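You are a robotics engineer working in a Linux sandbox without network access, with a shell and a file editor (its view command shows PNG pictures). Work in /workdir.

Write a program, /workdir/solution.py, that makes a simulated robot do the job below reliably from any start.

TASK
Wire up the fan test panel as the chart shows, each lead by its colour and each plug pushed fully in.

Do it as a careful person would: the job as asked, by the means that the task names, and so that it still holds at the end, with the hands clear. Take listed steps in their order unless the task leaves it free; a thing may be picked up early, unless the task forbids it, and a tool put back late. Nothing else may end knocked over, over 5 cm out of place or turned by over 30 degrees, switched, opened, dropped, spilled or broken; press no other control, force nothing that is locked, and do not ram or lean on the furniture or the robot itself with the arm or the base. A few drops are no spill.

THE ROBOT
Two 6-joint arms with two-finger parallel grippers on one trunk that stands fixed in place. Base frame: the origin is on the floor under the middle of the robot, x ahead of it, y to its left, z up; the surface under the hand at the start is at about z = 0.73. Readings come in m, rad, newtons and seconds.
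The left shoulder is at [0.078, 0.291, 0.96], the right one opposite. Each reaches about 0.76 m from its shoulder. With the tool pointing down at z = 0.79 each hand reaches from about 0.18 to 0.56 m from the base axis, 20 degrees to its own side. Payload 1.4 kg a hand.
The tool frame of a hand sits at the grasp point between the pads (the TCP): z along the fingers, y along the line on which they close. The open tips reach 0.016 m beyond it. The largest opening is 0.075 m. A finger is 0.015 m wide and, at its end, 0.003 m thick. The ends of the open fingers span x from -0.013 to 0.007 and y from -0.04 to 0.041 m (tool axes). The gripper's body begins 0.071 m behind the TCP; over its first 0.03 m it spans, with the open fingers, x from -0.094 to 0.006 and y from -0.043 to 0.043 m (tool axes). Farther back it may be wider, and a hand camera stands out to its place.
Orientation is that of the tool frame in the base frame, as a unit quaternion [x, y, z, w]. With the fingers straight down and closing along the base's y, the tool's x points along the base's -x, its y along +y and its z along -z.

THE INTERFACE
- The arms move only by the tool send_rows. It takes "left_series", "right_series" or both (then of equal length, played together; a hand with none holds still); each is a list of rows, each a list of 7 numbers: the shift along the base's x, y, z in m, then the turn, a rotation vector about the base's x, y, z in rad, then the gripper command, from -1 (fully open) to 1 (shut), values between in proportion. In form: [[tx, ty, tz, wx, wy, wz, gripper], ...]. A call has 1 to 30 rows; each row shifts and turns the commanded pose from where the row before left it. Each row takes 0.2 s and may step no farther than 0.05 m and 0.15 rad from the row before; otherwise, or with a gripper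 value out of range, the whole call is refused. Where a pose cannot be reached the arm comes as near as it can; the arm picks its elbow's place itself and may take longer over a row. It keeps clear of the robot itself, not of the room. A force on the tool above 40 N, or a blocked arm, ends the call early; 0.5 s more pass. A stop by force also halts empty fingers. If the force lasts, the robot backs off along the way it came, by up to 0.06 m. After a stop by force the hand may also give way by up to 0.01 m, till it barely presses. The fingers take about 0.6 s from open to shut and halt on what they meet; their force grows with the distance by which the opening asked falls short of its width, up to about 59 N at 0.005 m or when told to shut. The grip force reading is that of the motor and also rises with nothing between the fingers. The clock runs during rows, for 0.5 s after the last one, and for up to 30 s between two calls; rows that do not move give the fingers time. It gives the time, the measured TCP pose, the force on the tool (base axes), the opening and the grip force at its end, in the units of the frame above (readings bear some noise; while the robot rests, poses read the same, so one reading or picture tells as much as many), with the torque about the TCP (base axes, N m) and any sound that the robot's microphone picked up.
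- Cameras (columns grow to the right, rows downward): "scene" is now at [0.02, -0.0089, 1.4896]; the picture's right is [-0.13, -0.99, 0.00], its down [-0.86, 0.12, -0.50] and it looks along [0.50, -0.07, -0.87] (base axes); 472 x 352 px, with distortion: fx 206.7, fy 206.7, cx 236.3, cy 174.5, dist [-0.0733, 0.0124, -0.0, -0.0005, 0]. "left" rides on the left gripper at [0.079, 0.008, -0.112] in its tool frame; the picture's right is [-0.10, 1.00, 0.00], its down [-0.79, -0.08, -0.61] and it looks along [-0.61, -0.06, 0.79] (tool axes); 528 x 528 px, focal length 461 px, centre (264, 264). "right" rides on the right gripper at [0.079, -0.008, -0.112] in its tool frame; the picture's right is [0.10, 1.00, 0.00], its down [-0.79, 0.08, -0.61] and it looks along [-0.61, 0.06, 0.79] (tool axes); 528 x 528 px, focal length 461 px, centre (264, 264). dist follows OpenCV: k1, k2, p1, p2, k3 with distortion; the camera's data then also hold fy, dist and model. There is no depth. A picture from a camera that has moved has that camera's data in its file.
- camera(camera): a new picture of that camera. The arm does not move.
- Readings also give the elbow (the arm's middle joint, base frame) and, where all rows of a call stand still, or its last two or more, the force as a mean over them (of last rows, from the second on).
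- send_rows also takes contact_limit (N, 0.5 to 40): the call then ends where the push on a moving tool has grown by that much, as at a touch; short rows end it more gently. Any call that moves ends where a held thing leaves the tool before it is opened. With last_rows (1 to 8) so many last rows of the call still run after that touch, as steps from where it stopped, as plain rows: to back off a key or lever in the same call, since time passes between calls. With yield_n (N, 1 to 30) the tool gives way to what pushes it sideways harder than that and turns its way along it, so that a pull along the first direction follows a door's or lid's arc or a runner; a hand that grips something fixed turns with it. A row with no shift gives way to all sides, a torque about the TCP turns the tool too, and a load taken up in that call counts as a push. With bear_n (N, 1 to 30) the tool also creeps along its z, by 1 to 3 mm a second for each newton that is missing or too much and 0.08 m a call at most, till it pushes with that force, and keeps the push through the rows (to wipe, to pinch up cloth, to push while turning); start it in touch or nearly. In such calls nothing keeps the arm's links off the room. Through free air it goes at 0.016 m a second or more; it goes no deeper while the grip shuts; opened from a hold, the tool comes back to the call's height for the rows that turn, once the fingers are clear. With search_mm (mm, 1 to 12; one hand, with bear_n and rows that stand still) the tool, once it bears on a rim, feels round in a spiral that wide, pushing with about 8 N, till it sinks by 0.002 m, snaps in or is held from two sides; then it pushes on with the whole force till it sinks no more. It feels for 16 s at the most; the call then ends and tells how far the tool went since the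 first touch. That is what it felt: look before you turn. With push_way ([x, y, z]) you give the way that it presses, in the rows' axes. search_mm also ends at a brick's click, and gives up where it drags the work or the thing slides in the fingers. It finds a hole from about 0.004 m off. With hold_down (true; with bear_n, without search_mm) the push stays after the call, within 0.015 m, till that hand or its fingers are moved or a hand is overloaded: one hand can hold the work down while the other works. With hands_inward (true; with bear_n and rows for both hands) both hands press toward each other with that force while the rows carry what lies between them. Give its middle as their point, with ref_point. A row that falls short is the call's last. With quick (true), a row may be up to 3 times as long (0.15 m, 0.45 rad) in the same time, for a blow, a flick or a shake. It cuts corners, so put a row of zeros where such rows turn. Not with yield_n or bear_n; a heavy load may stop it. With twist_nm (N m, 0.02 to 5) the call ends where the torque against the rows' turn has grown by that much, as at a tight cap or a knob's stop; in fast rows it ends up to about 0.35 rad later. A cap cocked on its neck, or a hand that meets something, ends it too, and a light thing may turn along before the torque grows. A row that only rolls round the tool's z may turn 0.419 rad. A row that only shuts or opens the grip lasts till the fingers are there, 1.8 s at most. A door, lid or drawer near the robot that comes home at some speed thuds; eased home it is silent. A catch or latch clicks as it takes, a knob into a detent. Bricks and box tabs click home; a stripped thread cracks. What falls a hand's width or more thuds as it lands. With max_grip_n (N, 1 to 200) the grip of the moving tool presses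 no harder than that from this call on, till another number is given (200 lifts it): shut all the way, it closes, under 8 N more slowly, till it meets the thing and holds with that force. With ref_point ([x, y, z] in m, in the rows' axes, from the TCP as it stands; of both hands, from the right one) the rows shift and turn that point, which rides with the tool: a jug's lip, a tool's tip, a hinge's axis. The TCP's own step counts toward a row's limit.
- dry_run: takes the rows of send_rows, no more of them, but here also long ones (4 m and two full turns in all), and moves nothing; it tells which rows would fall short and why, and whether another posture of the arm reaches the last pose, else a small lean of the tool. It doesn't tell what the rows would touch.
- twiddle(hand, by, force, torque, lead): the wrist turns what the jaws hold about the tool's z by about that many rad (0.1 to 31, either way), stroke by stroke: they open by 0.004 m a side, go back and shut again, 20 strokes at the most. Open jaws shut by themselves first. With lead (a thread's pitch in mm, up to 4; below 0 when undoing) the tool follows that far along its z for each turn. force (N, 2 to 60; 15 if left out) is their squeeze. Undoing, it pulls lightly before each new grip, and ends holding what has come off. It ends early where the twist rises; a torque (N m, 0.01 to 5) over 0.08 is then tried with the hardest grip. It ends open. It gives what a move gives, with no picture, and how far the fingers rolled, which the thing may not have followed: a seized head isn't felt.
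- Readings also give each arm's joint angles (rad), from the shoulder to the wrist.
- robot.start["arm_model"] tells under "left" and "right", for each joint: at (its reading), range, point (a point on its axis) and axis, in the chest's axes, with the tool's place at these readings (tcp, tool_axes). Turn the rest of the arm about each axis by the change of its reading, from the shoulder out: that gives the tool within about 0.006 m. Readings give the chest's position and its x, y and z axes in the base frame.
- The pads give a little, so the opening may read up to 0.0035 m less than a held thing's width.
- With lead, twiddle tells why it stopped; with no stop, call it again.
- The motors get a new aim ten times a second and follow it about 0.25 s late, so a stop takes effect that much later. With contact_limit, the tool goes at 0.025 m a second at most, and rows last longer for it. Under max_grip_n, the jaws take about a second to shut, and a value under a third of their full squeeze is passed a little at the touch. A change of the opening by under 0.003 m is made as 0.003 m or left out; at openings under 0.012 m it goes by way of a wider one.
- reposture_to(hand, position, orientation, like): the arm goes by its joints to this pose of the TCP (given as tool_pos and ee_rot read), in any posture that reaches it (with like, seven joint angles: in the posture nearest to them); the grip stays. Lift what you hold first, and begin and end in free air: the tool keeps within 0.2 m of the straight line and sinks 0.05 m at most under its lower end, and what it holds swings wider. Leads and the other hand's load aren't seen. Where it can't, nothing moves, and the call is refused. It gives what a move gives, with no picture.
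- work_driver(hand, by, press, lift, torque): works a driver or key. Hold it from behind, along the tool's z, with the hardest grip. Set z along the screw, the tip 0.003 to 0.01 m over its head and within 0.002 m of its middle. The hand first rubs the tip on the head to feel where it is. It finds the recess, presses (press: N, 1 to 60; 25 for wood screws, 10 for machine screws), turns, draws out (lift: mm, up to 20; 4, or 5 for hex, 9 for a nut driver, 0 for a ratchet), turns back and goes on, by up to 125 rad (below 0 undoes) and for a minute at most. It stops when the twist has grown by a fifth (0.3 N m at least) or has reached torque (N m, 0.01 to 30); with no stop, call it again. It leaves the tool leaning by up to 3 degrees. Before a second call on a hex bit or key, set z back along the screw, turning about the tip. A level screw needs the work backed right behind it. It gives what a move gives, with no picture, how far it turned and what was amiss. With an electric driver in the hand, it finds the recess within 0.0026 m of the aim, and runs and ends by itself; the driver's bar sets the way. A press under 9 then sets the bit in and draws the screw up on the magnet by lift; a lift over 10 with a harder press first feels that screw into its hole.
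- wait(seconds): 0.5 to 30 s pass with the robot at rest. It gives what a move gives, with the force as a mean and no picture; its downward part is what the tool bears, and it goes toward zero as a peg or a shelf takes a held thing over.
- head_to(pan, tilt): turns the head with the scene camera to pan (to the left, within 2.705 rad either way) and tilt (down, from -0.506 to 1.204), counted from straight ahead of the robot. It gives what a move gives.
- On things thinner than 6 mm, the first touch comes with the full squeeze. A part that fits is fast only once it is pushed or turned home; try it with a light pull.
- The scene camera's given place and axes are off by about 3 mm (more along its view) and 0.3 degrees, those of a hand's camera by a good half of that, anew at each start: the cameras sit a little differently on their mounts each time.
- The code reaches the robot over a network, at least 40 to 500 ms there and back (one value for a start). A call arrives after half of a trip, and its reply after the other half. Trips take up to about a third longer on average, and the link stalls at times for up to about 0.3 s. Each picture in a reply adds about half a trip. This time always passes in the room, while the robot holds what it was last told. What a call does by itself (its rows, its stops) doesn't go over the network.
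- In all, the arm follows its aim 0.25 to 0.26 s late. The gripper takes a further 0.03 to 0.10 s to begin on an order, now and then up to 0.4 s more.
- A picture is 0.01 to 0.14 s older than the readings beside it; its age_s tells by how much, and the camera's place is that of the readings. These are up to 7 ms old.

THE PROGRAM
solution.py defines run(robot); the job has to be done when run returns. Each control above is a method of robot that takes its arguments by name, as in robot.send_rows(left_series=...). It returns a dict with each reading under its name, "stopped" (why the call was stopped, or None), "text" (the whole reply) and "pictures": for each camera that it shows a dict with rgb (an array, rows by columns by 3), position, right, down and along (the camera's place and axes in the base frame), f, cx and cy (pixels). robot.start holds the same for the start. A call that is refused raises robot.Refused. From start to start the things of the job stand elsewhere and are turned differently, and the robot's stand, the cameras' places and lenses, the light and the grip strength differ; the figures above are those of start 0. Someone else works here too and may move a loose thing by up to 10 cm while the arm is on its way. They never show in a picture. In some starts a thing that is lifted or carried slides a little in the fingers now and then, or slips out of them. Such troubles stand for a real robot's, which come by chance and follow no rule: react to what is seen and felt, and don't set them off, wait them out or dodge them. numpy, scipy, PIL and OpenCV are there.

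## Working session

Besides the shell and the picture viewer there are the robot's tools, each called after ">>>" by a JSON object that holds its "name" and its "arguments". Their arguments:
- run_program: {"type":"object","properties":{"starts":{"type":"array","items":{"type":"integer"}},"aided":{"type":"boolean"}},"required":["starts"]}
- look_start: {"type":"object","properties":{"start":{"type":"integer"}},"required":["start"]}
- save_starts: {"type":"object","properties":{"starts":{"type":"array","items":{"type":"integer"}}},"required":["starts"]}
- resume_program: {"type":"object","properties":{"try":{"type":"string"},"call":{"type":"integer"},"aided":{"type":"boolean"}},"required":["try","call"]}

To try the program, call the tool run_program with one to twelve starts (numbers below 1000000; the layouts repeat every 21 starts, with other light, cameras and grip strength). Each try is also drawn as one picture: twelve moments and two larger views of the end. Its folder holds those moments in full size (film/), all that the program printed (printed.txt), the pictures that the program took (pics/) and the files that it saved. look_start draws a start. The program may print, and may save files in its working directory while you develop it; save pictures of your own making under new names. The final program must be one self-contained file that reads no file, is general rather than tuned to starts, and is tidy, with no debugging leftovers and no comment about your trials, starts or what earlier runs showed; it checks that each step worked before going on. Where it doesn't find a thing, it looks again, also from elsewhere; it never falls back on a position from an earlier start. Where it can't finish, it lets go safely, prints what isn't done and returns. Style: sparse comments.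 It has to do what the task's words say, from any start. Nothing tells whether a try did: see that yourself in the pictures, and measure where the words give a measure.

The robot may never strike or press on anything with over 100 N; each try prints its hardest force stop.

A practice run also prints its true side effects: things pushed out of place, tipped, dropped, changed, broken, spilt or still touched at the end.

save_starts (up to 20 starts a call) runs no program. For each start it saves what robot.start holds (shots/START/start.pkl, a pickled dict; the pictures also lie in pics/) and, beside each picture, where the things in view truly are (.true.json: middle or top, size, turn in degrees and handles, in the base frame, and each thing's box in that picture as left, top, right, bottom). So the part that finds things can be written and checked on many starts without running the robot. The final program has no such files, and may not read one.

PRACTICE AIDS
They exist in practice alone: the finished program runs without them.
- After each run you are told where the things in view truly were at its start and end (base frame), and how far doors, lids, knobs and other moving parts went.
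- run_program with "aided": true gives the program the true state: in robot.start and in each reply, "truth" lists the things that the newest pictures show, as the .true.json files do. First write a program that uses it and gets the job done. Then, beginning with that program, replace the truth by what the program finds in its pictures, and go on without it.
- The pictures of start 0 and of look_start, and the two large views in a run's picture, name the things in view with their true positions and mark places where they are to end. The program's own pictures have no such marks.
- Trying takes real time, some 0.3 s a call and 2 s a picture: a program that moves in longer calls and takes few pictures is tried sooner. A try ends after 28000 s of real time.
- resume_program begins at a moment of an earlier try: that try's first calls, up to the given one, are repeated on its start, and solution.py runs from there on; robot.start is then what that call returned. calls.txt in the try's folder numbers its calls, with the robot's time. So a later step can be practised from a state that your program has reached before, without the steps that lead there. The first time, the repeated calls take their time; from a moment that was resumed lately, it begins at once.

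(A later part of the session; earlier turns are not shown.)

```bash
cd /workdir && wc -l src/*.py && cat src/a_base.py src/b_panel.py
```

```text
   309 src/a_base.py
   268 src/b_panel.py
   336 src/c_plugs.py
   272 src/d_arm.py
   793 src/e_task.py
  1978 total
"""Wires up the fan test panel.

Work is done in the panel's frame: the origin lies on the table under the middle of the
socket face, x points into the panel, y to the left, z up. A plug is given by the middle
of its shoulder (where the pin leaves the barrel) and the direction of its pin.
"""
import itertools

import cv2
import numpy as np
from scipy.ndimage import gaussian_filter, gaussian_filter1d, map_coordinates, maximum_filter
from scipy.optimize import linear_sum_assignment
from scipy.spatial.transform import Rotation

TABLE_Z = 0.73
X, Y, Z = np.eye(3)

NAMES = 'L N IN 1 2 3 COM LOW MID HIGH AUX RUN A B'.split()
SOCKET_Y = np.array([305, 265, 195, 155, 115, 75, 5, -35, -75, -115, -155, -195, -265, -305]) / 1000
SOCKET_Z, SOCKET_R = 0.042, 0.0075
GROUPS = [(0, 1), (2, 5), (6, 11), (12, 13)]
FRAME_SIDE, FRAME_TOP, FRAME_BOTTOM = 0.0266, 0.0851, 0.0182
# The panel's case, the parts on top of it and its feet.
PANEL = [np.array([[0, -0.34, 0], [0.11, 0.34, 0.092]]), np.array([[0.017, -0.33, 0], [0.11, 0.33, 0.155]]),
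         np.array([[0.008, -0.36, 0], [0.11, 0.36, 0.008]])]
TABLE = np.array([[-0.34, -0.53, -0.01], [0.2, 0.66, 0.02]])
WALL = np.array([[-1, 0.66, 0], [1, 1, 1]])

PIN, BARREL, RELIEF, RADIUS, AXIS_Z, CORD_R = 0.014, 0.030, 0.0115, 0.0069, 0.0065, 0.0022
HUES = {'red': 28, 'orange': 57, 'yellow': 81, 'green': 170, 'blue': 245}
COLOURS = list(HUES) + ['black', 'white']

JOINTS = [0, 1, 3, 4, 5, 6]
STICTION = np.array([5, 12, 9, 8, 5, 6]) / 1000
STIFFNESS = np.array([75, 75, 75, 10, 10, 10])
PLAY = 0.0028
MOUNT = {'left': ([0.079, 0.0078, -0.1119], [-0.49642, -0.54776, 1.60167]),
         'right': ([0.079, -0.0078, -0.1119], [-0.53348, -0.48403, 1.41548])}
# One shut finger as the hand camera sees it, in tool axes.
FINGER = np.array([[8, 23, -68], [7, 23, -54], [6, 7, -10], [6, 2.1, 16], [5.5, 0.1, 16.5],
                   [-7.5, 1, 19.5], [-46, 1.8, -26], [-60, 2, -62]]) / 1000
FINGER_PAD = np.array([[7, 23, -54], [5.5, 0.1, 16.5], [5, 4, -52], [6, 4, -70]]) / 1000
GAP = 0.075
# The back of a hand camera, in tool axes, has to stay ahead of the robot's stand or above it.
CAMERA_BACK, STAND_X = np.array([0.1, 0, -0.12]), 0.178


def turn(w):
    return Rotation.from_rotvec(w).as_matrix()


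def rotvec(R):
    return Rotation.from_matrix(R).as_rotvec()


def unit(v):
    return v / np.linalg.norm(v, axis=-1, keepdims=True)


def norm(v):
    return float(np.linalg.norm(v))


def wrap(a):
    return (a + np.pi) % (2 * np.pi) - np.pi


def heading(yaw):
    return np.array([np.cos(yaw), np.sin(yaw), 0.0])


def attitude(yaw, pitch):
    """Tool axes with the fingers leaning forward from straight down by pitch."""
    return turn(Z * yaw) @ turn(-Y * pitch) @ np.diag([-1.0, 1.0, -1.0])


def on_face(y, z):
    y, z = np.broadcast_arrays(y, z)
    return np.stack([np.zeros(y.shape), y, z], -1)


def socket(k):
    return np.array([0.0, SOCKET_Y[k], SOCKET_Z])


def inside(points, box):
    return ((points >= box[0]) & (points <= box[1])).all(-1)


def robust_fit(residuals, noise, prior, steps=4, start=0.0):
    """Gauss-Newton with Cauchy weights about a zero-mean prior. Gives mean, covariance, weights."""
    x, info = start + np.zeros(len(prior)), np.linalg.inv(prior)
    r = residuals(x)
    jac = np.stack([(residuals(x + e * 1e-5) - r) / 1e-5 for e in np.eye(len(x))], 1)
    for step in range(steps):
        scale = 2 * noise * max(1.0, 2.0 ** (steps - 3 - step))
        w = 1 / (1 + (r / scale) ** 2)
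        hess = info + jac.T @ (jac * (w / noise ** 2)[:, None])
        x = x - np.linalg.solve(hess, info @ x + jac.T @ (w * r / noise ** 2))
        r = residuals(x)
    return x, np.linalg.inv(hess), w


class Chain:
    """Kinematics of one arm in the base frame."""

    def __init__(self, model, chest):
        self.at = np.array(model['at'])[JOINTS]
        self.range = np.array(model['range'])[JOINTS]
        self.points = np.array(model['point'])[JOINTS] + chest
        self.axes = unit(np.array(model['axis'])[JOINTS])
        self.skews = [np.cross(np.eye(3), a) for a in self.axes]
        self.tcp = np.array(model['tcp']) + chest
        self.tool = Rotation.from_matrix(np.array(model['tool_axes']).T).as_matrix()

    def forward(self, q):
        """Tool position, axes, Jacobian and the joints' places."""
        R, t, axes, points = np.eye(3), np.zeros(3), [], []
        for a, p, k, angle in zip(self.axes, self.points, self.skews, q - self.at):
            axes.append(R @ a)
            points.append(R @ p + t)
            R = R @ (np.eye(3) + np.sin(angle) * k + (1 - np.cos(angle)) * k @ k)
            t = points[-1] - R @ p
        tcp, axes, points = R @ self.tcp + t, np.array(axes), np.array(points)
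        return tcp, R @ self.tool, np.r_[np.cross(axes, tcp - points).T, axes.T], points

    def inverse(self, p, R, q):
        """Joint angles near q that give the pose, or None."""
        for _ in range(30):
            tcp, tool, jac, _ = self.forward(q)
            error = np.r_[p - tcp, rotvec(R @ tool.T)]
            if np.abs(error).max() < 1e-5:
                return q
            step = np.linalg.solve(jac.T @ jac + 1e-4 * np.eye(6), jac.T @ error)
            q = q + step * min(1.0, 0.5 / np.abs(step).max())
        return None

    def load(self, q):
        """Rough torque of the arm's own weight on each joint."""
        tcp, tool, jac, at = self.forward(q)
        parts = [((at[1] + at[2]) / 2, 1.2, 2), ((at[2] + at[3]) / 2, 1.0, 3), (at[4], 0.6, 4),
                 (tcp - tool @ [0.044, 0, 0.11], 0.8, 6)]
        torque = np.zeros(6)
        for centre, mass, n in parts:
            torque[:n] += (jac[3:, :n].T * np.cross(centre - at[:n], -9.8 * mass * Z)).sum(1)
        return torque


class Calibration:
    """Kalman filter for where the hands truly are, fed by what they see of the panel.

    State: the panel's place and yaw, then for each arm its joint offsets, its sag, its
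    backlash and a short-lived rest of the pose error.
    """
    SIZE = 17
    REST = np.array([0.0008] * 3 + [0.0025] * 3)

    def __init__(self, chains):
        self.first = {side: 4 + self.SIZE * k for k, side in enumerate(chains)}
        self.chains = chains
        self.x = np.zeros(4 + 2 * self.SIZE)
        self.x[:3] = 0.5, 0, TABLE_Z
        self.cov = np.zeros((len(self.x),) * 2)
        self.cov[:4, :4] = np.diag([0.006, 0.004, 0.002, 0.01]) ** 2
        self.seen_at = {side: chain.at for side, chain in chains.items()}
        for side, k in self.first.items():
            jac = chains[side].forward(chains[side].at)[2][:3]
            info = np.diag(np.radians([1.5, 1.5, 2, 3, 3, 3]) ** -2) + jac.T @ jac / 0.01 ** 2
            self.cov[k:k + 6, k:k + 6] = np.linalg.inv(info)
            rest = np.r_[0.001, 0.003, 0.003, 0.0004, 0.0005, self.REST]
            self.cov[k + 6:k + self.SIZE, k + 6:k + self.SIZE] = np.diag(rest ** 2)
            self.x[k + 9:k + 11] = PLAY, -0.0008

    def to_panel(self, p, R):
        W = turn(-Z * self.x[3])
        return W @ (p - self.x[:3]), W @ R

    def to_base(self, p, R):
        W = turn(Z * self.x[3])
        return W @ p + self.x[:3], W @ R

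    def _terms(self, side, q, slack):
        terms = np.c_[np.eye(6), np.zeros((6, 5))]
        terms[[1, 2, 3], [6, 7, 8]] = (self.chains[side].load(q) - [0, 6, 4, 0, 0, 0])[1:4]
        terms[[0, 1], [9, 10]] = slack
        return terms

    def _memory(self, side, q):
        return np.exp(-norm(q - self.seen_at[side]) / 0.5)

    def pose(self, side, q, slack):
        k = self.first[side]
        own = self.x[k:k + self.SIZE]
        p, R = self.to_panel(*self.chains[side].forward(q + self._terms(side, q, slack) @ own[:11])[:2])
        rest = own[11:] * self._memory(side, q)
        return p + rest[:3], turn(rest[3:]) @ R

    def joints(self, side, p, R, seed, slack):
        """The readings at which the tool is truly at this pose, or None."""
        k = self.first[side]
        own, q = self.x[k:k + self.SIZE], seed
        for _ in range(2):
            rest = own[11:] * self._memory(side, q)
            true = self.chains[side].inverse(*self.to_base(p - rest[:3], turn(-rest[3:]) @ R), q)
            if true is None:
                return None
            q = true - self._terms(side, true, slack) @ own[:11]
        return q

    def expect(self, side, q, slack):
        """Moves the filter on to these readings and gives the covariance of the tool's pose."""
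        k = self.first[side]
        rest = slice(k + 11, k + self.SIZE)
        keep = min(self._memory(side, q), 0.95)
        self.x[rest] *= keep
        self.cov[rest] *= keep
        self.cov[:, rest] *= keep
        self.cov[rest, rest] += np.diag(self.REST ** 2) * (1 - keep ** 2)
        self.seen_at[side] = q
        terms, W = self._terms(side, q, slack), turn(-Z * self.x[3])
        jac = self.chains[side].forward(q + terms @ self.x[k:k + 11])[2]
        self.jac = np.zeros((6, len(self.x)))
        self.jac[:3, :3] = -W
        self.jac[:, 3] = -np.r_[np.cross(Z, self.pose(side, q, slack)[0]), Z]
        self.jac[:, k:k + 11] = np.r_[W @ jac[:3], W @ jac[3:]] @ terms
        self.jac[:, rest] = np.eye(6)
        return self.jac @ self.cov @ self.jac.T

    def update(self, shift, cov):
        """Takes in the corrected pose (as a shift from the expected one) and its covariance."""
        prior = self.jac @ self.cov @ self.jac.T
        gain = self.cov @ self.jac.T @ np.linalg.inv(prior)
        self.x = self.x + gain @ shift
        self.cov = self.cov - gain @ (prior - cov) @ gain.T
        self.cov = (self.cov + self.cov.T) / 2


class View:
    """A picture with its camera's pose."""

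    def __init__(self, picture, p=None, R=None):
        self.rgb = picture['rgb'].astype(np.float32)
        self.grey = self.rgb.mean(2)
        self.f = np.array([picture['f'], picture.get('fy', picture['f'])])
        self.centre = np.array([picture['cx'], picture['cy']]) - 0.5
        self.dist = picture.get('dist')
        self.p = np.array(picture['position']) if p is None else p
        self.R = np.c_[picture['right'], picture['down'], picture['along']] if R is None else R
        self.free = np.ones(self.grey.shape, np.float32)
        self.tool = None
        self.registered = False
        self.colours = self.edges = None

    def project(self, points):
        local = (points - self.p) @ self.R
        uv = local[..., :2] / np.maximum(local[..., 2:], 1e-3)
        if self.dist is not None:
            r2 = np.minimum((uv ** 2).sum(-1, keepdims=True), 9.0)
            uv = uv * (1 + self.dist[0] * r2 + self.dist[1] * r2 ** 2)
        return uv * self.f + self.centre

    def at(self, uv, image, outside=0.0):
        if image.ndim == 3:
            return np.stack([self.at(uv, image[..., c], outside) for c in range(image.shape[2])], -1)
        return map_coordinates(image, [uv[..., 1], uv[..., 0]], order=1, cval=outside)

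    def sample(self, points):
        """Grey values at these points; NaN where they are hidden or out of the picture."""
        uv = self.project(points)
        return np.where(self.at(uv, self.free) > 0.99, self.at(uv, self.grey), np.nan)

    def warp(self, points, image):
        uv = np.clip(self.project(points), -9, 9999).astype(np.float32)
        return cv2.remap(image, uv[..., 0], uv[..., 1], cv2.INTER_LINEAR)

    def on_table(self, uv):
        """Where the rays through these pixels meet the table."""
        flat = (uv - self.centre) / self.f
        if self.dist is not None:
            flat = cv2.undistortPoints(flat.reshape(-1, 1, 2), np.eye(3), np.array(self.dist)).reshape(uv.shape)
        rays = np.concatenate([flat, np.ones(uv.shape[:-1] + (1,))], -1) @ self.R.T
        return self.p + rays * (-self.p[2] / np.minimum(rays[..., 2:], -0.01))

    def blocked(self, points, low, high):
        """Whether a box lies between the camera and each point."""
        rays = points - self.p + 1e-9
        a, b = (low - self.p) / rays, (high - self.p) / rays
        return np.maximum(np.minimum(a, b).max(-1), 0) < np.minimum(np.maximum(a, b).min(-1), 1)

    def moved(self, shift):
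        """Camera pose after a shift and turn about the tool's point."""
        R = turn(shift[3:])
        return self.tool[0] + shift[:3] + R @ (self.p - self.tool[0]), R @ self.R

    def move(self, shift):
        self.p, self.R = self.moved(shift)
        self.tool = self.tool[0] + shift[:3], turn(shift[3:]) @ self.tool[1]

    def mask_fingers(self, width):
        hidden = np.zeros(self.grey.shape, np.uint8)
        for sign, outline in itertools.product((-1, 1), (FINGER, FINGER_PAD)):
            points = (outline + Y * width / 2) * [1, sign, 1]
            uv = self.project(self.tool[0] + points @ self.tool[1].T)
            cv2.fillPoly(hidden, [np.round(uv * 8).astype(np.int32)], 1, shift=3)
        self.fingers = hidden.copy()
        hidden[int(0.745 * len(hidden)):] = 1
        self.free = 1 - cv2.dilate(hidden, np.ones((7, 7), np.uint8)).astype(np.float32)


def locate_panel(view):
    """Place and yaw of the panel in the base frame from a head picture, and how well they fit."""
    step = 0.002
    xs, ys = np.arange(0.3, 0.85, step), np.arange(-0.8, 0.8, step)
    grid = np.stack(np.broadcast_arrays(xs[:, None], ys[None], TABLE_Z + SOCKET_Z), -1)
    light = np.log(view.warp(grid, view.grey) + 5)
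    spots = np.clip(gaussian_filter(light, (1.5, 6)) - gaussian_filter(light, 1.5), -0.12, 0.12)
    smooth = gaussian_filter(light, (2, 4))

    def shifted(image, dx, dy):
        return np.roll(image, (-round(dx / step), -round(dy / step)), (0, 1))

    dots = spots - (shifted(spots, 0, 0.02) + shifted(spots, 0, -0.02)) / 2
    rims = sum(np.clip(shifted(smooth, a, 0) - shifted(smooth, b, 0), -0.3, 0.3)
               for a, b in ((0.05, 0.028), (-0.014, -0.032)))
    cue, best = dots + 0.1 * rims, (-1,)
    for yaw in np.radians(np.arange(-12, 12.1)):
        score = sum(shifted(cue, -y * np.sin(yaw), y * np.cos(yaw)) for y in SOCKET_Y) / len(SOCKET_Y)
        i, j = np.unravel_index(score.argmax(), score.shape)
        if score[i, j] > best[0]:
            best = score[i, j], np.array([xs[i], ys[j], TABLE_Z]), yaw
    return best


def log_colour(ratio):
    """Two chroma axes and the lightness of colours given as log ratios to their ground."""
    r, g, b = np.moveaxis(ratio, -1, 0)
    return np.stack([r - g, (r + g) / 2 - b, (r + g + b) / 3], -1)


def read_chart(view):
    """The lead colour for each socket, from the row of dots on the chart behind the panel, or None."""
    step = 0.002
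    ys, zs = np.arange(-0.65, 0.65, step), np.arange(0.1, 0.55, step)
    flat = cv2.GaussianBlur(view.warp(on_face(ys[None], zs[:, None]) + 0.25 * X, view.rgb), (0, 0), 1)
    paper = cv2.morphologyEx(flat, cv2.MORPH_CLOSE, np.ones((5, 17)))
    colour = log_colour(np.log((flat + 8) / (paper + 8)))
    ink = np.minimum(np.linalg.norm(colour[..., :2], axis=-1), 1.0).astype(np.float32)
    spots = np.pad(ink - np.maximum(np.roll(ink, 8, 1), np.roll(ink, -8, 1)), 200)
    best = (-1,)
    for scale, slope in itertools.product(np.arange(0.7, 1.0, 0.01), np.arange(-0.2, 0.201, 0.02)):
        offsets = np.round(np.outer(SOCKET_Y * scale / step, [slope, 1])).astype(int)
        score = sum(spots[200 + i:200 + i + len(zs), 200 + j:200 + j + len(ys)] for i, j in offsets)
        if score.max() > best[0]:
            best = score.max(), offsets + np.unravel_index(score.argmax(), score.shape)
    rows, columns = np.clip(best[1], 2, np.array(ink.shape) - 3).T
    around = np.array([colour[rows + i, columns + j] for i in (-1, 0, 1) for j in (-1, 0, 1)])
    a, b, light = np.median(around, 0).T
    chroma, hue = np.hypot(a, b), np.arctan2(b, a)
    costs = [abs(wrap(hue - np.radians(own))) + 3 * np.maximum(0.4 - chroma, 0) for own in HUES.values()]
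    costs += [2 * np.maximum(chroma - 0.15, 0) + np.maximum(sign * (light + middle), 0) * 2
              for sign, middle in ((1, 0.7), (-1, 0.35))]
    costs = np.repeat(costs, 2, 0).T
    sockets, slots = linear_sum_assignment(costs ** 2)
    note('chart', best[0], costs[sockets, slots], np.degrees(hue).round(), chroma, light)
    return [COLOURS[k // 2] for k in slots] if costs[sockets, slots].max() < 0.6 else None


def match_sockets(view):
    """Pairs dark discs with sockets when the camera's pose is still far off."""
    ys, zs = np.arange(-0.42, 0.42, 0.001), np.arange(-0.04, 0.12, 0.001)
    flat = view.sample(on_face(ys[None], zs[:, None]))
    seen = cv2.erode(np.isfinite(flat).astype(np.uint8), np.ones((19, 19)))[11:-11, 11:-11] > 0
    flat = np.log(np.nan_to_num(flat, nan=1) + 5).astype(np.float32)
    r = np.hypot(*np.mgrid[-11:12, -11:12])
    ring, area = np.clip(r - 7, 0, 1).astype(np.float32), (r < 11.5).astype(np.float32)
    fit = np.nan_to_num(cv2.matchTemplate(flat, ring, cv2.TM_CCOEFF_NORMED, mask=area), posinf=0, neginf=0)
    kernel = ring * area / (ring * area).sum() - (1 - ring) / (1 - ring).sum()
    fit[~seen | (cv2.filter2D(flat, -1, kernel)[11:-11, 11:-11] < 0.25)] = 0
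    rows, columns = np.nonzero((fit == maximum_filter(fit, 15)) & (fit > 0.72))
    discs = ys[columns + 11] + 1j * (zs[rows + 11] - SOCKET_Z)
    blank = (cv2.erode(seen.astype(np.uint8), np.ones((7, 7))) > 0) & (maximum_filter(fit, 15) < 0.5)
    ridge = maximum_filter(np.minimum(np.roll(flat, 3, 1), np.roll(flat, -3, 1)) - flat, (1, 7))[11:-11, 11:-11]
    uprights = seen * np.where(ridge > 0.06, 1.0, -1.0)
    sides = np.array([[SOCKET_Y[a] + FRAME_SIDE, SOCKET_Y[b] - FRAME_SIDE] for a, b in GROUPS]).reshape(-1, 1)
    sides = sides + 1j * np.linspace(-0.018, 0.018, 7)
    options = {}
    for (i, j), (a, b) in itertools.product(itertools.combinations(range(len(discs)), 2),
                                            itertools.permutations(range(len(NAMES)), 2)):
        scale, offset = (SOCKET_Y[a] - SOCKET_Y[b]) / (discs[i] - discs[j]), abs(SOCKET_Y[a] - discs[i])
        if abs(abs(scale) - 1) > 0.18 or abs(np.angle(scale)) > 0.22 or offset > 0.08:
            continue
        mapped = (discs - discs[i]) * scale + SOCKET_Y[a]
        apart = abs(mapped[:, None] - SOCKET_Y)
        near = apart.min(1) < 0.004
        due = [((own - SOCKET_Y[a]) / scale + discs[i] - ys[11] + 1j * (SOCKET_Z - zs[11])) * 1000 for own in (SOCKET_Y, sides)]
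        missing, lines = (map_coordinates(image, [at.imag, at.real], order=0) for image, at in zip((blank, uprights), due))
        score = near.sum() - (~near & (abs(mapped.imag) < 0.004)).sum() - missing.sum() + lines.mean(1).sum() - offset / 0.08
        key = tuple(np.nonzero(near)[0]), tuple(apart.argmin(1)[near])
        options[key] = max(score, options.get(key, -9))
    if not options:
        return None
    found, sockets = max(options, key=options.get)
    pairs = dict(zip(found, sockets))
    rivals = [s for key, s in options.items() if any(pairs.get(i, k) != k for i, k in zip(*key))]
    if len(found) < 3 or options[found, sockets] - max(rivals, default=-9) < (1.0 if len(found) > 3 else 2.5):
        return None
    discs = discs[list(found)]
    return on_face(SOCKET_Y[list(sockets)], SOCKET_Z), view.project(on_face(discs.real, discs.imag + SOCKET_Z))


def peak(profiles, k):
    """Sub-sample place of the extreme at index k of each row."""
    i = np.arange(len(k))
    a, b, c = profiles[i, k - 1], profiles[i, k], profiles[i, k + 1]
    bend = a - 2 * b + c
    return k + np.clip((a - c) / np.where(abs(bend) > 1e-9, 2 * bend, np.inf), -1, 1)


def empty_sockets(view, span):
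    """The sockets that show as a full dark disc, with the pixel of its middle."""
    angles = np.linspace(0, 2 * np.pi, 32, endpoint=False)
    radii = np.arange(SOCKET_R - 0.0025, SOCKET_R + span + 0.002, 0.0002)
    basis, found = np.c_[np.cos(angles), np.sin(angles), np.ones(32)], {}
    for k, y in enumerate(SOCKET_Y):
        rays = view.sample(on_face(y + np.outer(basis[:, 0], radii), SOCKET_Z + np.outer(basis[:, 1], radii)))
        good = np.isfinite(rays).all(1) & (rays[:, -1] > 1.3 * rays[:, 0])
        if good.sum() < 25:
            continue
        slope = gaussian_filter1d(np.nan_to_num(rays), 2, axis=1, order=1, mode='nearest')
        rim = radii[0] + 0.0002 * peak(slope, slope[:, 1:-1].argmax(1) + 1)
        for limit in (0.0012, 0.0006, 0.0004):
            circle = np.linalg.lstsq(basis[good], rim[good], rcond=None)[0]
            good &= abs(basis @ circle - rim) < limit
        if good.sum() >= 25 and abs(circle[2] - SOCKET_R) < 0.0006:
            found[k] = view.project(on_face(y + circle[0], SOCKET_Z + circle[1]))
    return found


def frame_lines(view, span):
    """Points of the printed frames, the pixels where they show and the normals there."""
    marks = []
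    for a, b in GROUPS:
        left, right = SOCKET_Y[a] + FRAME_SIDE, SOCKET_Y[b] - FRAME_SIDE
        marks += [(0, y, z, 0, 0, 1) for y in np.arange(right + 0.006, left - 0.004, 0.008)
                  for z in (FRAME_TOP, FRAME_BOTTOM)]
        marks += [(0, y, z, 0, 1, 0) for z in np.arange(FRAME_BOTTOM + 0.006, FRAME_TOP - 0.004, 0.008)
                  for y in (left, right)]
    marks = np.array(marks)
    marks = marks[np.isfinite(view.sample(marks[:, :3]))]
    points, normals = marks[:, :3], marks[:, 3:]
    along, offsets = np.cross(normals, X), np.arange(-span - 0.0018, span + 0.0019, 0.0002)
    profiles = view.sample(points[:, None, None] + normals[:, None, None] * offsets[:, None, None]
                           + along[:, None, None] * np.linspace(-0.003, 0.003, 7)[:, None]).mean(2)
    light = np.log(gaussian_filter1d(np.nan_to_num(profiles), 1.5, axis=1) + 5)
    depth = np.minimum(light[:, :-16], light[:, 16:]) - light[:, 8:-8]
    k, i = depth[:, 1:-1].argmax(1) + 9, np.arange(len(points))
    good = np.isfinite(profiles).all(1) & (depth[i, k - 8] > 0.08)
    for _ in range(2):
        k = k + np.argmin([light[i, k - 1], light[i, k], light[i, k + 1]], 0) - 1
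    shown = points + normals * (offsets[0] + 0.0002 * peak(light, k))[:, None]
    uv = view.project(shown)
    tangent = unit(view.project(shown + along * 0.001) - uv)
    return points[good], uv[good], (tangent[:, ::-1] * [-1, 1])[good]


class Lettering:
    """The panel's print, learnt from early pictures; it still shows when the sockets are taken."""
    STEP = 0.0005

    def __init__(self):
        self.ys = np.arange(-0.35, 0.35, self.STEP)
        self.zs = np.arange(-0.01, 0.11, self.STEP)
        self.ink = np.zeros((len(self.zs), len(self.ys)), np.float32)
        self.quality = np.zeros_like(self.ink)

    def flatten(self, view):
        grid = on_face(self.ys[None], self.zs[:, None])
        seen = view.warp(grid, view.free) > 0.99
        light = np.log(view.warp(grid, view.grey) + 5)
        light[~seen] = np.median(light[seen]) if seen.any() else 0
        paper = cv2.morphologyEx(cv2.GaussianBlur(light, (0, 0), 1), cv2.MORPH_CLOSE, np.ones((15, 15)))
        return np.clip(paper - light, -0.1, 0.8), seen

    def learn(self, view):
        ink, seen = self.flatten(view)
        distance = np.linalg.norm(on_face(self.ys, 0.065) - view.p, axis=1)
        quality = (cv2.erode(seen.astype(np.uint8), np.ones((9, 9))) * (-view.p[0] / distance ** 2)).astype(np.float32)
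        better = quality > self.quality
        self.ink[better], self.quality[better] = ink[better], quality[better]

    def match(self, view, span):
        """Points of the print and the pixels where they show."""
        ink, seen = self.flatten(view)
        reach, half, points, shown = round(span / self.STEP) + 1, 13, [], []
        for z, y in itertools.product((0.0585, 0.076), np.arange(-0.325, 0.326, 0.01)):
            i, j = round((z - self.zs[0]) / self.STEP), round((y - self.ys[0]) / self.STEP)
            patch = np.s_[i - half:i + half + 1, j - half:j + half + 1]
            if not seen[patch].all() or not self.quality[patch].all():
                continue
            if (self.ink[patch] > 0.3).mean() < 0.15 or j < half + reach or j + half + reach >= len(self.ys):
                continue
            window = ink[i - half - reach:i + half + reach + 1, j - half - reach:j + half + reach + 1]
            fit = cv2.matchTemplate(window, self.ink[patch], cv2.TM_CCOEFF_NORMED)
            a, b = np.unravel_index(fit.argmax(), fit.shape)
            if fit[a, b] > 0.8 and 0 < a < 2 * reach and 0 < b < 2 * reach:
                dz, dy = peak(np.array([fit[:, b], fit[a]]), np.array([a, b])) - reach
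                points.append([0, self.ys[j], self.zs[i]])
                shown.append([0, self.ys[j] + dy * self.STEP, self.zs[i] + dz * self.STEP])
        return np.reshape(points, (-1, 3)), view.project(np.reshape(shown, (-1, 3)))


def register(view, prior, lettering):
    """Corrects a hand view's pose by the panel's face. Gives the shift and its covariance, or None."""
    start = view.p, view.R, view.tool

    def solve(points, pixels, noise, lines):
        view.p, view.R, view.tool = start
        allowed = np.r_[points, lines[0]]

        def residuals(shift):
            p, R = view.moved(shift)
            local = (allowed - p) @ R
            uv = local[:, :2] / local[:, 2:] * view.f + view.centre
            return np.r_[(uv[:len(points)] - pixels).ravel(), ((uv[len(points):] - lines[1]) * lines[2]).sum(1)]

        noise = np.r_[np.repeat(noise, 2), np.full(len(lines[0]), 0.35)]
        shift, cov, weights = robust_fit(residuals, noise, prior, steps=10)
        view.move(shift)
        return shift, cov, weights

    def give_up():
        view.p, view.R, view.tool = start

    if np.sqrt(np.trace(prior[3:, 3:])) > 0.03:
        pairs = match_sockets(view)
        if pairs is None:
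            return None
        solve(*pairs, np.full(len(pairs[0]), 1.5), (np.zeros((0, 3)), np.zeros((0, 2)), np.zeros((0, 2))))
    for span in (0.006, 0.002, 0.001):
        discs, (letters, shown) = empty_sockets(view, min(span, 0.003)), lettering.match(view, span)
        lines = frame_lines(view, min(span, 0.004))
        if len(lines[0]) + 4 * len(discs) + 2 * len(letters) < 16:
            return give_up()
        points = np.r_[on_face(SOCKET_Y[list(discs)], SOCKET_Z), letters]
        pixels = np.r_[np.reshape(list(discs.values()), (-1, 2)), shown]
        shift, cov, weights = solve(points, pixels, np.r_[[0.15] * len(discs), [0.4] * len(letters)], lines)
    if (weights > 0.5).mean() < 0.7 or shift @ np.linalg.solve(prior, shift) > 250:
        return give_up()
    view.registered, view.empty = True, set(discs)
    return shift, cov


def locate_fingers(shots, mount):
    """Where a hand camera truly sits on its gripper, from the fingers' outlines."""
    position, R = mount
    stations = np.concatenate([np.linspace(FINGER[2], FINGER[3], 14)[1:-1], np.linspace(FINGER[4], FINGER[5], 6)[1:-1],
                               [(FINGER[3] + FINGER[4]) / 2] * 5])
    ahead = np.repeat([FINGER[3] - FINGER[2], FINGER[5] - FINGER[4], FINGER[4] - FINGER[3]], [12, 4, 5], 0)
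    shifts = np.stack(np.meshgrid(*[np.arange(-0.005, 0.0051, 0.00025)] * 3), -1).reshape(-1, 3)
    local = shifts @ R
    shifts = shifts[abs(local[:, 2]) < 0.004]
    score = -(shifts ** 2).sum(1) / 0.0015 ** 2 * 0.02
    for picture, width in shots:
        view = View(picture, position, R)
        light = gaussian_filter(np.log(view.grey + 10), 1.0)
        slope = np.stack(np.gradient(light)[::-1], -1)
        for sign in (-1, 1):
            use = np.r_[np.ones(12), np.full(4, width > 0.03), np.ones(5)] > 0
            points = ((stations + Y * width / 2) * [1, sign, 1])[use]
            tangent = unit(view.project(points + (ahead * [1, sign, 1])[use] * 0.01) - view.project(points))
            outward = tangent[:, ::-1] * [1, -1] * -sign
            uv = np.round(view.project(points - shifts[:, None])).astype(int)
            score += np.clip((slope[uv[..., 1], uv[..., 0]] * outward).sum(-1), -0.05, 0.2).sum(1)
    weight = np.exp((score - score.max()) / 0.2)
    return position + weight @ shifts / weight.sum(), R
```

```bash
cd /workdir && cat src/c_plugs.py
```

```text
def ramp(value, low, high):
    return np.clip((value - low) / (high - low), 0, 1)


class Colours:
    """How much each pixel of a view looks like each lead colour (0 to 1), judged against the table."""

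    def __init__(self, view):
        def shrink(image):
            return cv2.resize(image, (image.shape[1] // 4, image.shape[0] // 4), interpolation=cv2.INTER_AREA)

        table = shrink(view.free) > 0.99
        spots = view.on_table(np.stack(np.indices(table.shape)[::-1], -1) * 4 + 1.5)
        table &= ~view.blocked(spots, *PANEL[0] + [[-0.002], [0.002]]) & inside(spots, TABLE)
        rgb = view.rgb if view.dist is not None else cv2.GaussianBlur(view.rgb, (0, 0), 0.7)
        usual = np.median(shrink(rgb)[table] if table.sum() > 100 else rgb[view.free > 0], 0)
        a, b, light = np.moveaxis(log_colour(np.log((rgb + 8) / (usual + 8)).astype(np.float32)), -1, 0)
        chroma, hue = np.hypot(a, b), np.degrees(np.arctan2(b, a))
        self.of = {}
        for colour, own in HUES.items():
            width, full = (35, 0.55) if colour in ('green', 'blue') else (16, 0.8)
            self.of[colour] = ramp(chroma, 0.12, full) * ramp(abs((hue - own + 180) % 360 - 180), width, width - 6)
        plain = ramp(chroma, 0.35, 0.2)
        self.bare = (chroma < 0.17) & (light < 0.3) & (light > -0.6)
        weight = (table & (shrink(self.bare.astype(np.float32)) > 0.9)).astype(np.float32)
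        size = 2 if view.dist is not None else int(np.clip(3.0 / view.p[2], 8, 24))
        filled = gaussian_filter(shrink(light) * weight, size / 2) / (gaussian_filter(weight, size / 2) + 1e-4)
        ground = np.clip(np.where(weight > 0, shrink(light), filled) * 100 + 128, 0, 255).astype(np.uint8)
        ground = (cv2.resize(cv2.medianBlur(ground, 2 * size + 1), light.shape[::-1]).astype(np.float32) - 128) / 100
        self.of['black'] = plain * ramp(ground - light, 0.3, 0.6)
        self.deep = ramp(ground - light, 0.5, 0.8)
        self.of['white'] = plain * ramp(light - ground, 0.1, 0.3)

    def foreign(self, colour, among=COLOURS):
        return np.max([self.of[other] for other in among if other != colour], 0)


def colours(view):
    view.colours = view.colours or Colours(view)
    return view.colours


def edge_strength(view):
    """How sharp an edge each pixel lies on (0 to 1), for eight directions of its normal."""
    if view.edges is None:
        gy, gx = np.gradient(cv2.GaussianBlur(np.log(view.rgb + 15), (0, 0), 1.3), axis=(0, 1))
        slopes = np.array([np.linalg.norm(gx * np.cos(a) + gy * np.sin(a), axis=2) for a in np.arange(8) * np.pi / 8])
        view.edges = np.tanh(np.maximum(slopes - np.roll(slopes, 4, 0), 0) / 0.08)
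    return view.edges


class Plug:
    def __init__(self, colour, shoulder, way, score=0.0):
        self.colour, self.shoulder, self.way, self.score = colour, shoulder, way, score

    @property
    def yaw(self):
        return float(np.arctan2(self.way[1], self.way[0]))

    @property
    def tilt(self):
        return float(-np.arcsin(self.way[2]))

    @property
    def middle(self):
        return self.shoulder - self.way * BARREL / 2

    @property
    def tip(self):
        return self.shoulder + self.way * PIN

    @property
    def axes(self):
        across = unit(np.cross(Z, self.way))
        return np.array([self.way, across, np.cross(self.way, across)])

    def points(self, local):
        return self.shoulder + local @ self.axes

    def out_of(self, p, R):
        return Plug(self.colour, p + R @ self.shoulder, R @ self.way, self.score)

    def into(self, p, R):
        return Plug(self.colour, (self.shoulder - p) @ R, self.way @ R, self.score)

    def overlaps(self, other):
        a, b = (plug.points(np.outer(np.linspace(-BARREL, 0, 7), X))[:, :2] for plug in (self, other))
        return np.linalg.norm(a[:, None] - b, axis=2).min() < 0.0085

    def reversed(self):
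        return Plug(self.colour, self.shoulder - self.way * BARREL, -self.way, self.score)

    def resting(self, tilt, height=0.0):
        """The plug with its tail raised by this angle, on the table or with its middle at that height."""
        way = heading(self.yaw) * np.cos(tilt) - Z * np.sin(tilt)
        middle = np.r_[self.middle[:2], max(height, AXIS_Z + abs(way[2]) * BARREL / 2)]
        return Plug(self.colour, middle + way * BARREL / 2, way, self.score)


def plug_templates(step):
    """Kernels for the barrel, its flanks, its tail and the room ahead of it, at every 10 degrees."""
    reach = int(0.046 / step)
    dx, dy = np.mgrid[-reach:reach + 1, -reach:reach + 1] * step
    for yaw in np.radians(np.arange(-180, 180, 10)):
        s, t = dx * np.cos(yaw) + dy * np.sin(yaw), abs(dy * np.cos(yaw) - dx * np.sin(yaw))
        parts = [(abs(s) < 0.013) & (t < 0.0055), (abs(s) < 0.02) & (t > 0.0115) & (t < 0.017),
                 (s < -0.02) & (s > -0.042) & (t < 0.003), (s > 0.026) & (s < 0.042) & (t < 0.004)]
        yield yaw, [(part / part.sum()).astype(np.float32) for part in parts]


def mesh(xs, ys, zs):
    return np.stack(np.meshgrid(xs, ys, zs, indexing='ij'), -1)


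def find_plugs(view, colour, boxes, around, reach, least=0.3):
    """Rough poses of the plugs of that colour that lie on the table, best first. The boxes hide what is behind them."""
    step = 0.002
    spans = (np.arange(middle - half, middle + half, step) for middle, half in zip(around, np.add(reach, [0.04, 0.04])))
    grid = mesh(*spans, AXIS_Z)[:, :, 0]
    seen = view.warp(grid, view.free) * inside(grid, TABLE)
    for low, high in boxes:
        seen[view.blocked(grid, low, high)] = 0
    flat = view.warp(grid, colours(view).of[colour].astype(np.float32)) * seen
    best, way = np.zeros_like(flat), np.zeros_like(flat)
    for yaw, (barrel, flanks, tail, ahead) in plug_templates(step):
        score = cv2.filter2D(flat, -1, 0.85 * barrel - 0.7 * flanks + 0.25 * tail - 0.3 * ahead)
        way[score > best] = yaw
        best = np.maximum(best, score)
    bare = view.warp(grid, colours(view).bare.astype(np.float32))
    best *= ramp(gaussian_filter(bare * seen, 12) / (gaussian_filter(seen, 12) + 0.01), 0.25, 0.5)
    rows, columns = np.nonzero((best == maximum_filter(best, 7)) & (best > least))
    plugs = []
    for i, j in sorted(zip(rows, columns), key=lambda ij: -best[ij]):
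        plug = Plug(colour, grid[i, j] + heading(way[i, j]) * BARREL / 2, heading(way[i, j]), float(best[i, j]))
        if all(norm(plug.middle - other.middle) > 0.012 for other in plugs):
            plugs.append(plug)
    return plugs


def plug_outline(view, plug):
    """Points (along the plug, across it, up) on its outline in this view, with their normals in the picture."""
    angles = np.linspace(0, 2 * np.pi, 40, endpoint=False)

    def hull(rings):
        points = np.concatenate([np.c_[np.full(40, s), r * np.cos(angles), r * np.sin(angles)] for s, r in rings])
        uv = view.project(plug.points(points)).astype(np.float32)
        order = cv2.convexHull(uv, returnPoints=False)[:, 0]
        return points[order], uv[order]

    barrel = hull([(0, RADIUS - 0.001), (-0.001, RADIUS), (0.001 - BARREL, RADIUS), (-BARREL, RADIUS - 0.001)])
    relief = hull([(-BARREL, 0.0043), (-BARREL - RELIEF, 0.0027)])
    cord = hull([(-BARREL - RELIEF, 0.0024), (-BARREL - RELIEF - 0.02, 0.0045)])
    pin = hull([(0, 0.0022), (PIN, 0.0022)])
    points, normals = [], []
    for (corners, uv), others in ((barrel, (relief, cord, pin)), (relief, (barrel, cord))):
        corners, uv = np.r_[corners, corners[:1]], np.r_[uv, uv[:1]]
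        length = np.r_[0, np.cumsum(np.linalg.norm(np.diff(uv, axis=0), axis=1))]
        for s in np.arange(0, length[-1], max(2.0, length[-1] / 70)):
            k = np.searchsorted(length, s, 'right') - 1
            t = (s - length[k]) / (length[k + 1] - length[k])
            pixel = (uv[k] + t * (uv[k + 1] - uv[k])).tolist()
            if all(cv2.pointPolygonTest(other[1], pixel, True) < -1 for other in others):
                points.append(corners[k] + t * (corners[k + 1] - corners[k]))
                normal = unit(uv[k + 1] - uv[k])[::-1] * [1, -1]
                normals.append(normal * np.sign(normal @ (pixel - uv.mean(0))))
    return np.reshape(points, (-1, 3)), np.reshape(normals, (-1, 2))


def fit_plug(view, plug, spread, on_table=True):
    """Fits a plug's outline. Spread: the guess's deviations along, across, up, in yaw and in pitch.

    The score is the share of the outline in sight that was found. Black and white tell only on the table.
    """
    edges, own = edge_strength(view), colours(view).of[plug.colour]
    covered = np.maximum(colours(view).foreign(plug.colour, HUES), 1 - view.free)
    trust = 0.7 if plug.colour in HUES else 0.5 if on_table else 0.0

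    def pose(x):
        way = unit(plug.way + x[3:] @ plug.axes[1:])
        return Plug(plug.colour, plug.middle + x[:3] @ plug.axes + way * BARREL / 2, way)

    def merit(uv, normals):
        def look_up(image, offset=0, layer=()):
            u, v = np.moveaxis(np.clip(np.round(uv + offset * normals), 0, len(own) - 1).astype(int), -1, 0)
            return image[layer + (v, u)]

        sharp = look_up(edges, 0, (np.round(np.arctan2(normals[..., 1], normals[..., 0]) * 8 / np.pi).astype(int) % 8,))
        hidden = (look_up(covered, -3) > 0.4) | (uv.min(-1) < 2) | (uv.max(-1) > len(own) - 3)
        return np.where(hidden, 0.25, sharp * (1 - trust + trust * ramp(look_up(own, -3) - look_up(own, 3), 0, 0.6))), hidden

    points, normals = plug_outline(view, plug)
    if len(points) < 20:
        return None
    random, best = np.random.default_rng(0), np.zeros((1, 5))
    for count, scale in ((2000, 1.2), (60, 0.3), (40, 0.1)):
        xs = np.concatenate([best, *(best + scale * random.normal(size=(count, len(best), 5)) * spread)])
        lever = points + X * BARREL / 2
        local = points + xs[:, None, :3] + np.cross(np.c_[0 * xs[:, 0], -xs[:, 4], xs[:, 3]][:, None], lever)
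        scores = merit(view.project(plug.points(local)), normals)[0].mean(1) - 0.015 * ((xs / spread) ** 2).sum(1)
        best = xs[np.argsort(-scores)[:15]]
    # Neighbouring edge points err alike, the more so where a shadow passes for the plug.
    x, logs, weight = best[0], np.log(view.rgb + 15), 0.25 if plug.colour in HUES else 0.06
    for span in (3, 2):
        points, normals = plug_outline(view, pose(x))
        uv, offsets = view.project(pose(x).points(points)), np.arange(-span - 3, span + 3.1, 0.5)
        line, i = uv[:, None] + normals[:, None] * offsets[:, None], np.arange(len(uv))
        value, hidden = merit(line, normals[:, None])
        slope = np.linalg.norm(gaussian_filter1d(view.at(line, view.rgb if plug.colour in HUES else logs), 1.6, axis=1, order=1), axis=2)
        k = (value * np.sqrt(slope) * np.exp(-0.3 * (offsets / span) ** 2))[:, 6:-6].argmax(1) + 6
        in_sight = ~hidden[:, len(offsets) // 2]
        good = in_sight & (value[i, k] > 0.35)
        if good.sum() < 12:
            return None
        for _ in range(2):
            k = k + np.argmax([slope[i, k - 1], slope[i, k], slope[i, k + 1]], 0) - 1
        found, start = uv + normals * (offsets[0] + 0.5 * peak(slope, k))[:, None], x
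        x, _, weights = robust_fit(lambda x: ((view.project(pose(x).points(points)) - found) * normals).sum(1)[good],
                                   np.full(good.sum(), 0.6), np.diag(np.square(spread)) * weight, start=start)
    fitted = pose(x)
    good[good] = weights > 0.3
    fitted.score = good.sum() / max((0.7 if on_table else 0.4) * len(uv), in_sight.sum())
    front = (points[:, 0] > -0.0015) & (normals @ unit(view.project(fitted.tip) - view.project(fitted.middle)) > 0.5)
    if on_table and good[front].sum() < 2:
        fitted.score /= 2
    return fitted


def filled(view, plug):
    """Whether the barrel shows the plug's own colour wherever no cord lies over it."""
    sight = unit(plug.middle - view.p)
    across = unit(np.cross(sight, plug.way))
    body = plug.middle + mesh(np.linspace(-0.011, 0.011, 9), np.linspace(-0.0048, 0.0048, 5), 0)[..., :2] @ [plug.way, across]
    uv = view.project(body)
    own = (view.at(uv, colours(view).of[plug.colour] * view.free) > 0.4).mean()
    other = (view.at(uv, np.maximum(colours(view).foreign(plug.colour), 1 - view.free), 1) > 0.3).mean()
    return own > 0.4 and (plug.score > 0.85 or own + other > (0.7 if plug.colour == 'white' else 0.85))


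def has_tail(view, plug):
    """How clearly a cord leaves the plug's rear."""
    own = np.maximum(colours(view).of[plug.colour], 0.4 * colours(view).foreign(plug.colour))
    rays = mesh(np.linspace(-0.3, 0.3, 9), np.linspace(0.004, 0.032, 8), 0)[:, :, 0]
    local = np.stack([-BARREL - rays[..., 1], rays[..., 0] * rays[..., 1], -0.1 * rays[..., 1]], -1)
    uv = view.project(plug.points(local))
    return np.where(view.at(uv, view.free) > 0.99, view.at(uv, own), 0.4).mean(1).max()


def lying_plugs(view, colour, boxes, around, reach):
    """The plugs of that colour on the table near a place, surest first."""
    fits = [fit_plug(view, guess, [0.005, 0.002, 0.001, 0.15, 0.03])
            for rough in find_plugs(view, colour, boxes, around, reach)[:6] for guess in (rough, rough.reversed())]
    fits = [plug for plug in fits if plug and plug.score > 0.4 and filled(view, plug) and has_tail(view, plug) > 0.3]
    plugs = []
    for plug in sorted(fits, key=lambda plug: -plug.score - 0.6 * has_tail(view, plug)):
        if not any(plug.overlaps(other) for other in plugs):
            plugs.append(plug)
    return plugs


def refit(view, plug):
    """The lying plug as a close view from behind shows it, or None. Cords may hold up its tail or all of it."""
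    fits = {}
    for tilt, height in ((0, 0), (0.15, 0), (0.3, 0), (0.42, 0), (0, 0.0105), (0, 0.0155)):
        spread = [0.003 if view.registered else 0.005, 0.004, 0.0015 if height else 0.0007, 0.1, 0.04 if tilt or height else 0.02]
        fit = fit_plug(view, plug.resting(tilt, height), spread, False)
        if fit and (fit.score > 0.7 or fit.score > 0.45 and filled(view, fit)):
            fit = fit.resting(fit.tilt * (fit.tilt > 0.06 or height and fit.tilt < -0.06), height and fit.middle[2])
            fits[fit] = fit.score - 0.3 * max(fit.tilt, 0) - 0.08 * bool(height)
            if fit.score > 0.93:
                break
    return max(fits, key=fits.get, default=None)


def clutter(view, among=COLOURS):
    """How surely each pixel shows one of these leads; a mere shadow counts for little."""
    return np.max([colours(view).of[colour] * (colours(view).deep if colour == 'black' else 1) for colour in among], 0)


def cover(view, plug):
    """How much lies over the plug or where the fingers are to come down; above 1 the barrel is hard to take."""
    body = np.zeros(view.grey.shape, np.uint8)
    outline = view.project(plug.points(plug_outline(view, plug)[0])).astype(np.int32)
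    cv2.fillConvexPoly(body, cv2.convexHull(outline), 1)
    margin = np.ones((2 * round(0.003 * view.f[0] / norm(plug.middle - view.p)) + 1,) * 2, np.uint8)
    core = cv2.erode(body, margin)
    # Along the outline, the plug's own shadow passes for a black cord.
    lead = np.where(cv2.dilate(body, margin) > core, colours(view).foreign(plug.colour, [*HUES, 'white']),
                    np.where(body, clutter(view, set(COLOURS) - {plug.colour}), clutter(view)))
    uv = view.project(plug.points(mesh(np.arange(-0.036, -0.003, 0.001), np.arange(-0.015, 0.0151, 0.001), 0)))
    # A cord of its own colour cannot be told from the barrel, but shows ahead of it.
    ahead = mesh(np.arange(0.002, 0.02, 0.001), np.arange(-0.012, 0.0121, 0.001), 0).reshape(-1, 3)
    ahead = plug.points(ahead[(abs(ahead[:, 1]) > 0.0035) | (ahead[:, 0] > 0.016) | (plug.colour in HUES)])
    own = view.at(view.project(ahead[ahead[:, 0] < -0.004]), clutter(view, [plug.colour]) * view.free) > 0.5
    return float(((view.at(uv, lead * view.free) > 0.5) * (1 + 5 * view.at(uv, core))).sum() + 3 * own.sum()) / 90


def at_fingertips(view, colour):
    p, R = view.tool
    around = view.project(p + R @ (FINGER[4] + FINGER[5]) / 2) + mesh(np.arange(-28, 29), np.arange(-28, 29), 0)[..., :2]
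    return (view.at(around, colours(view).of[colour] * view.free) > 0.5).sum() > 10


def trace_cord(view, plug):
    """Points every 5 mm along the plug's cord, as far as it shows."""
    own = colours(view).of[plug.colour] * view.free
    cost = gaussian_filter((1 - own) * np.where(view.free > 0, 0.8 - 0.65 * colours(view).foreign(plug.colour), 0.055), 2.0)
    paths, yaws, costs = plug.points(-X * (BARREL + RELIEF))[None, None], np.array([plug.yaw + np.pi]), np.zeros(1)
    paths[..., 2] = 2 * CORD_R
    bends = np.linspace(-0.36, 0.36, 9)
    for _ in range(40):
        yaws = (yaws[:, None] + bends).ravel()
        paths = np.repeat(paths, len(bends), 0)
        ends = paths[:, -1] + 0.005 * np.c_[np.cos(yaws), np.sin(yaws), 0 * yaws]
        costs = (costs[:, None] + 4 * bends ** 2).ravel() + view.at(view.project(ends), cost, 0.1)
        order = np.argsort(costs)
        cells = np.round(np.c_[ends[order] / 0.0012, yaws[order] / 0.12])
        keep = order[np.sort(np.unique(cells, axis=0, return_index=True)[1])[:120]]
        paths, yaws, costs = np.concatenate([paths, ends[:, None]], 1)[keep], yaws[keep], costs[keep]
    uv = view.project(paths[0])
    return paths[0, :1 + np.argmax(np.cumsum(0.5 * view.at(uv, own) - view.at(uv, cost, 0.1)))]


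def free_stretches(view, plug):
    """Places where the plug's cord can be pinched, nearest first.

    Each is given as the length of lead from there to the shoulder and the plug as if that were straight.
    """
    path, lead = trace_cord(view, plug), np.maximum(clutter(view), 1 - view.free)
    flanks = np.r_[np.arange(-0.012, -0.0045, 0.001), np.arange(0.005, 0.0125, 0.001)]
    for k in range(2, len(path) - 2):
        way, length = unit(path[k - 2] - path[k + 2]), BARREL + RELIEF + 0.005 * k
        straight = Plug(plug.colour, path[k] + way * length, way)
        along = np.linspace(-0.01, 0.01, 11) - length
        core, sides = (view.project(straight.points(mesh(along, across, 0))) for across in ([-0.001, 0, 0.001], flanks))
        if (view.at(core, colours(view).of[plug.colour]).max(1) > 0.4).all() and (view.at(sides, lead, 1) > 0.5).mean() < 0.05:
            yield length, straight
```

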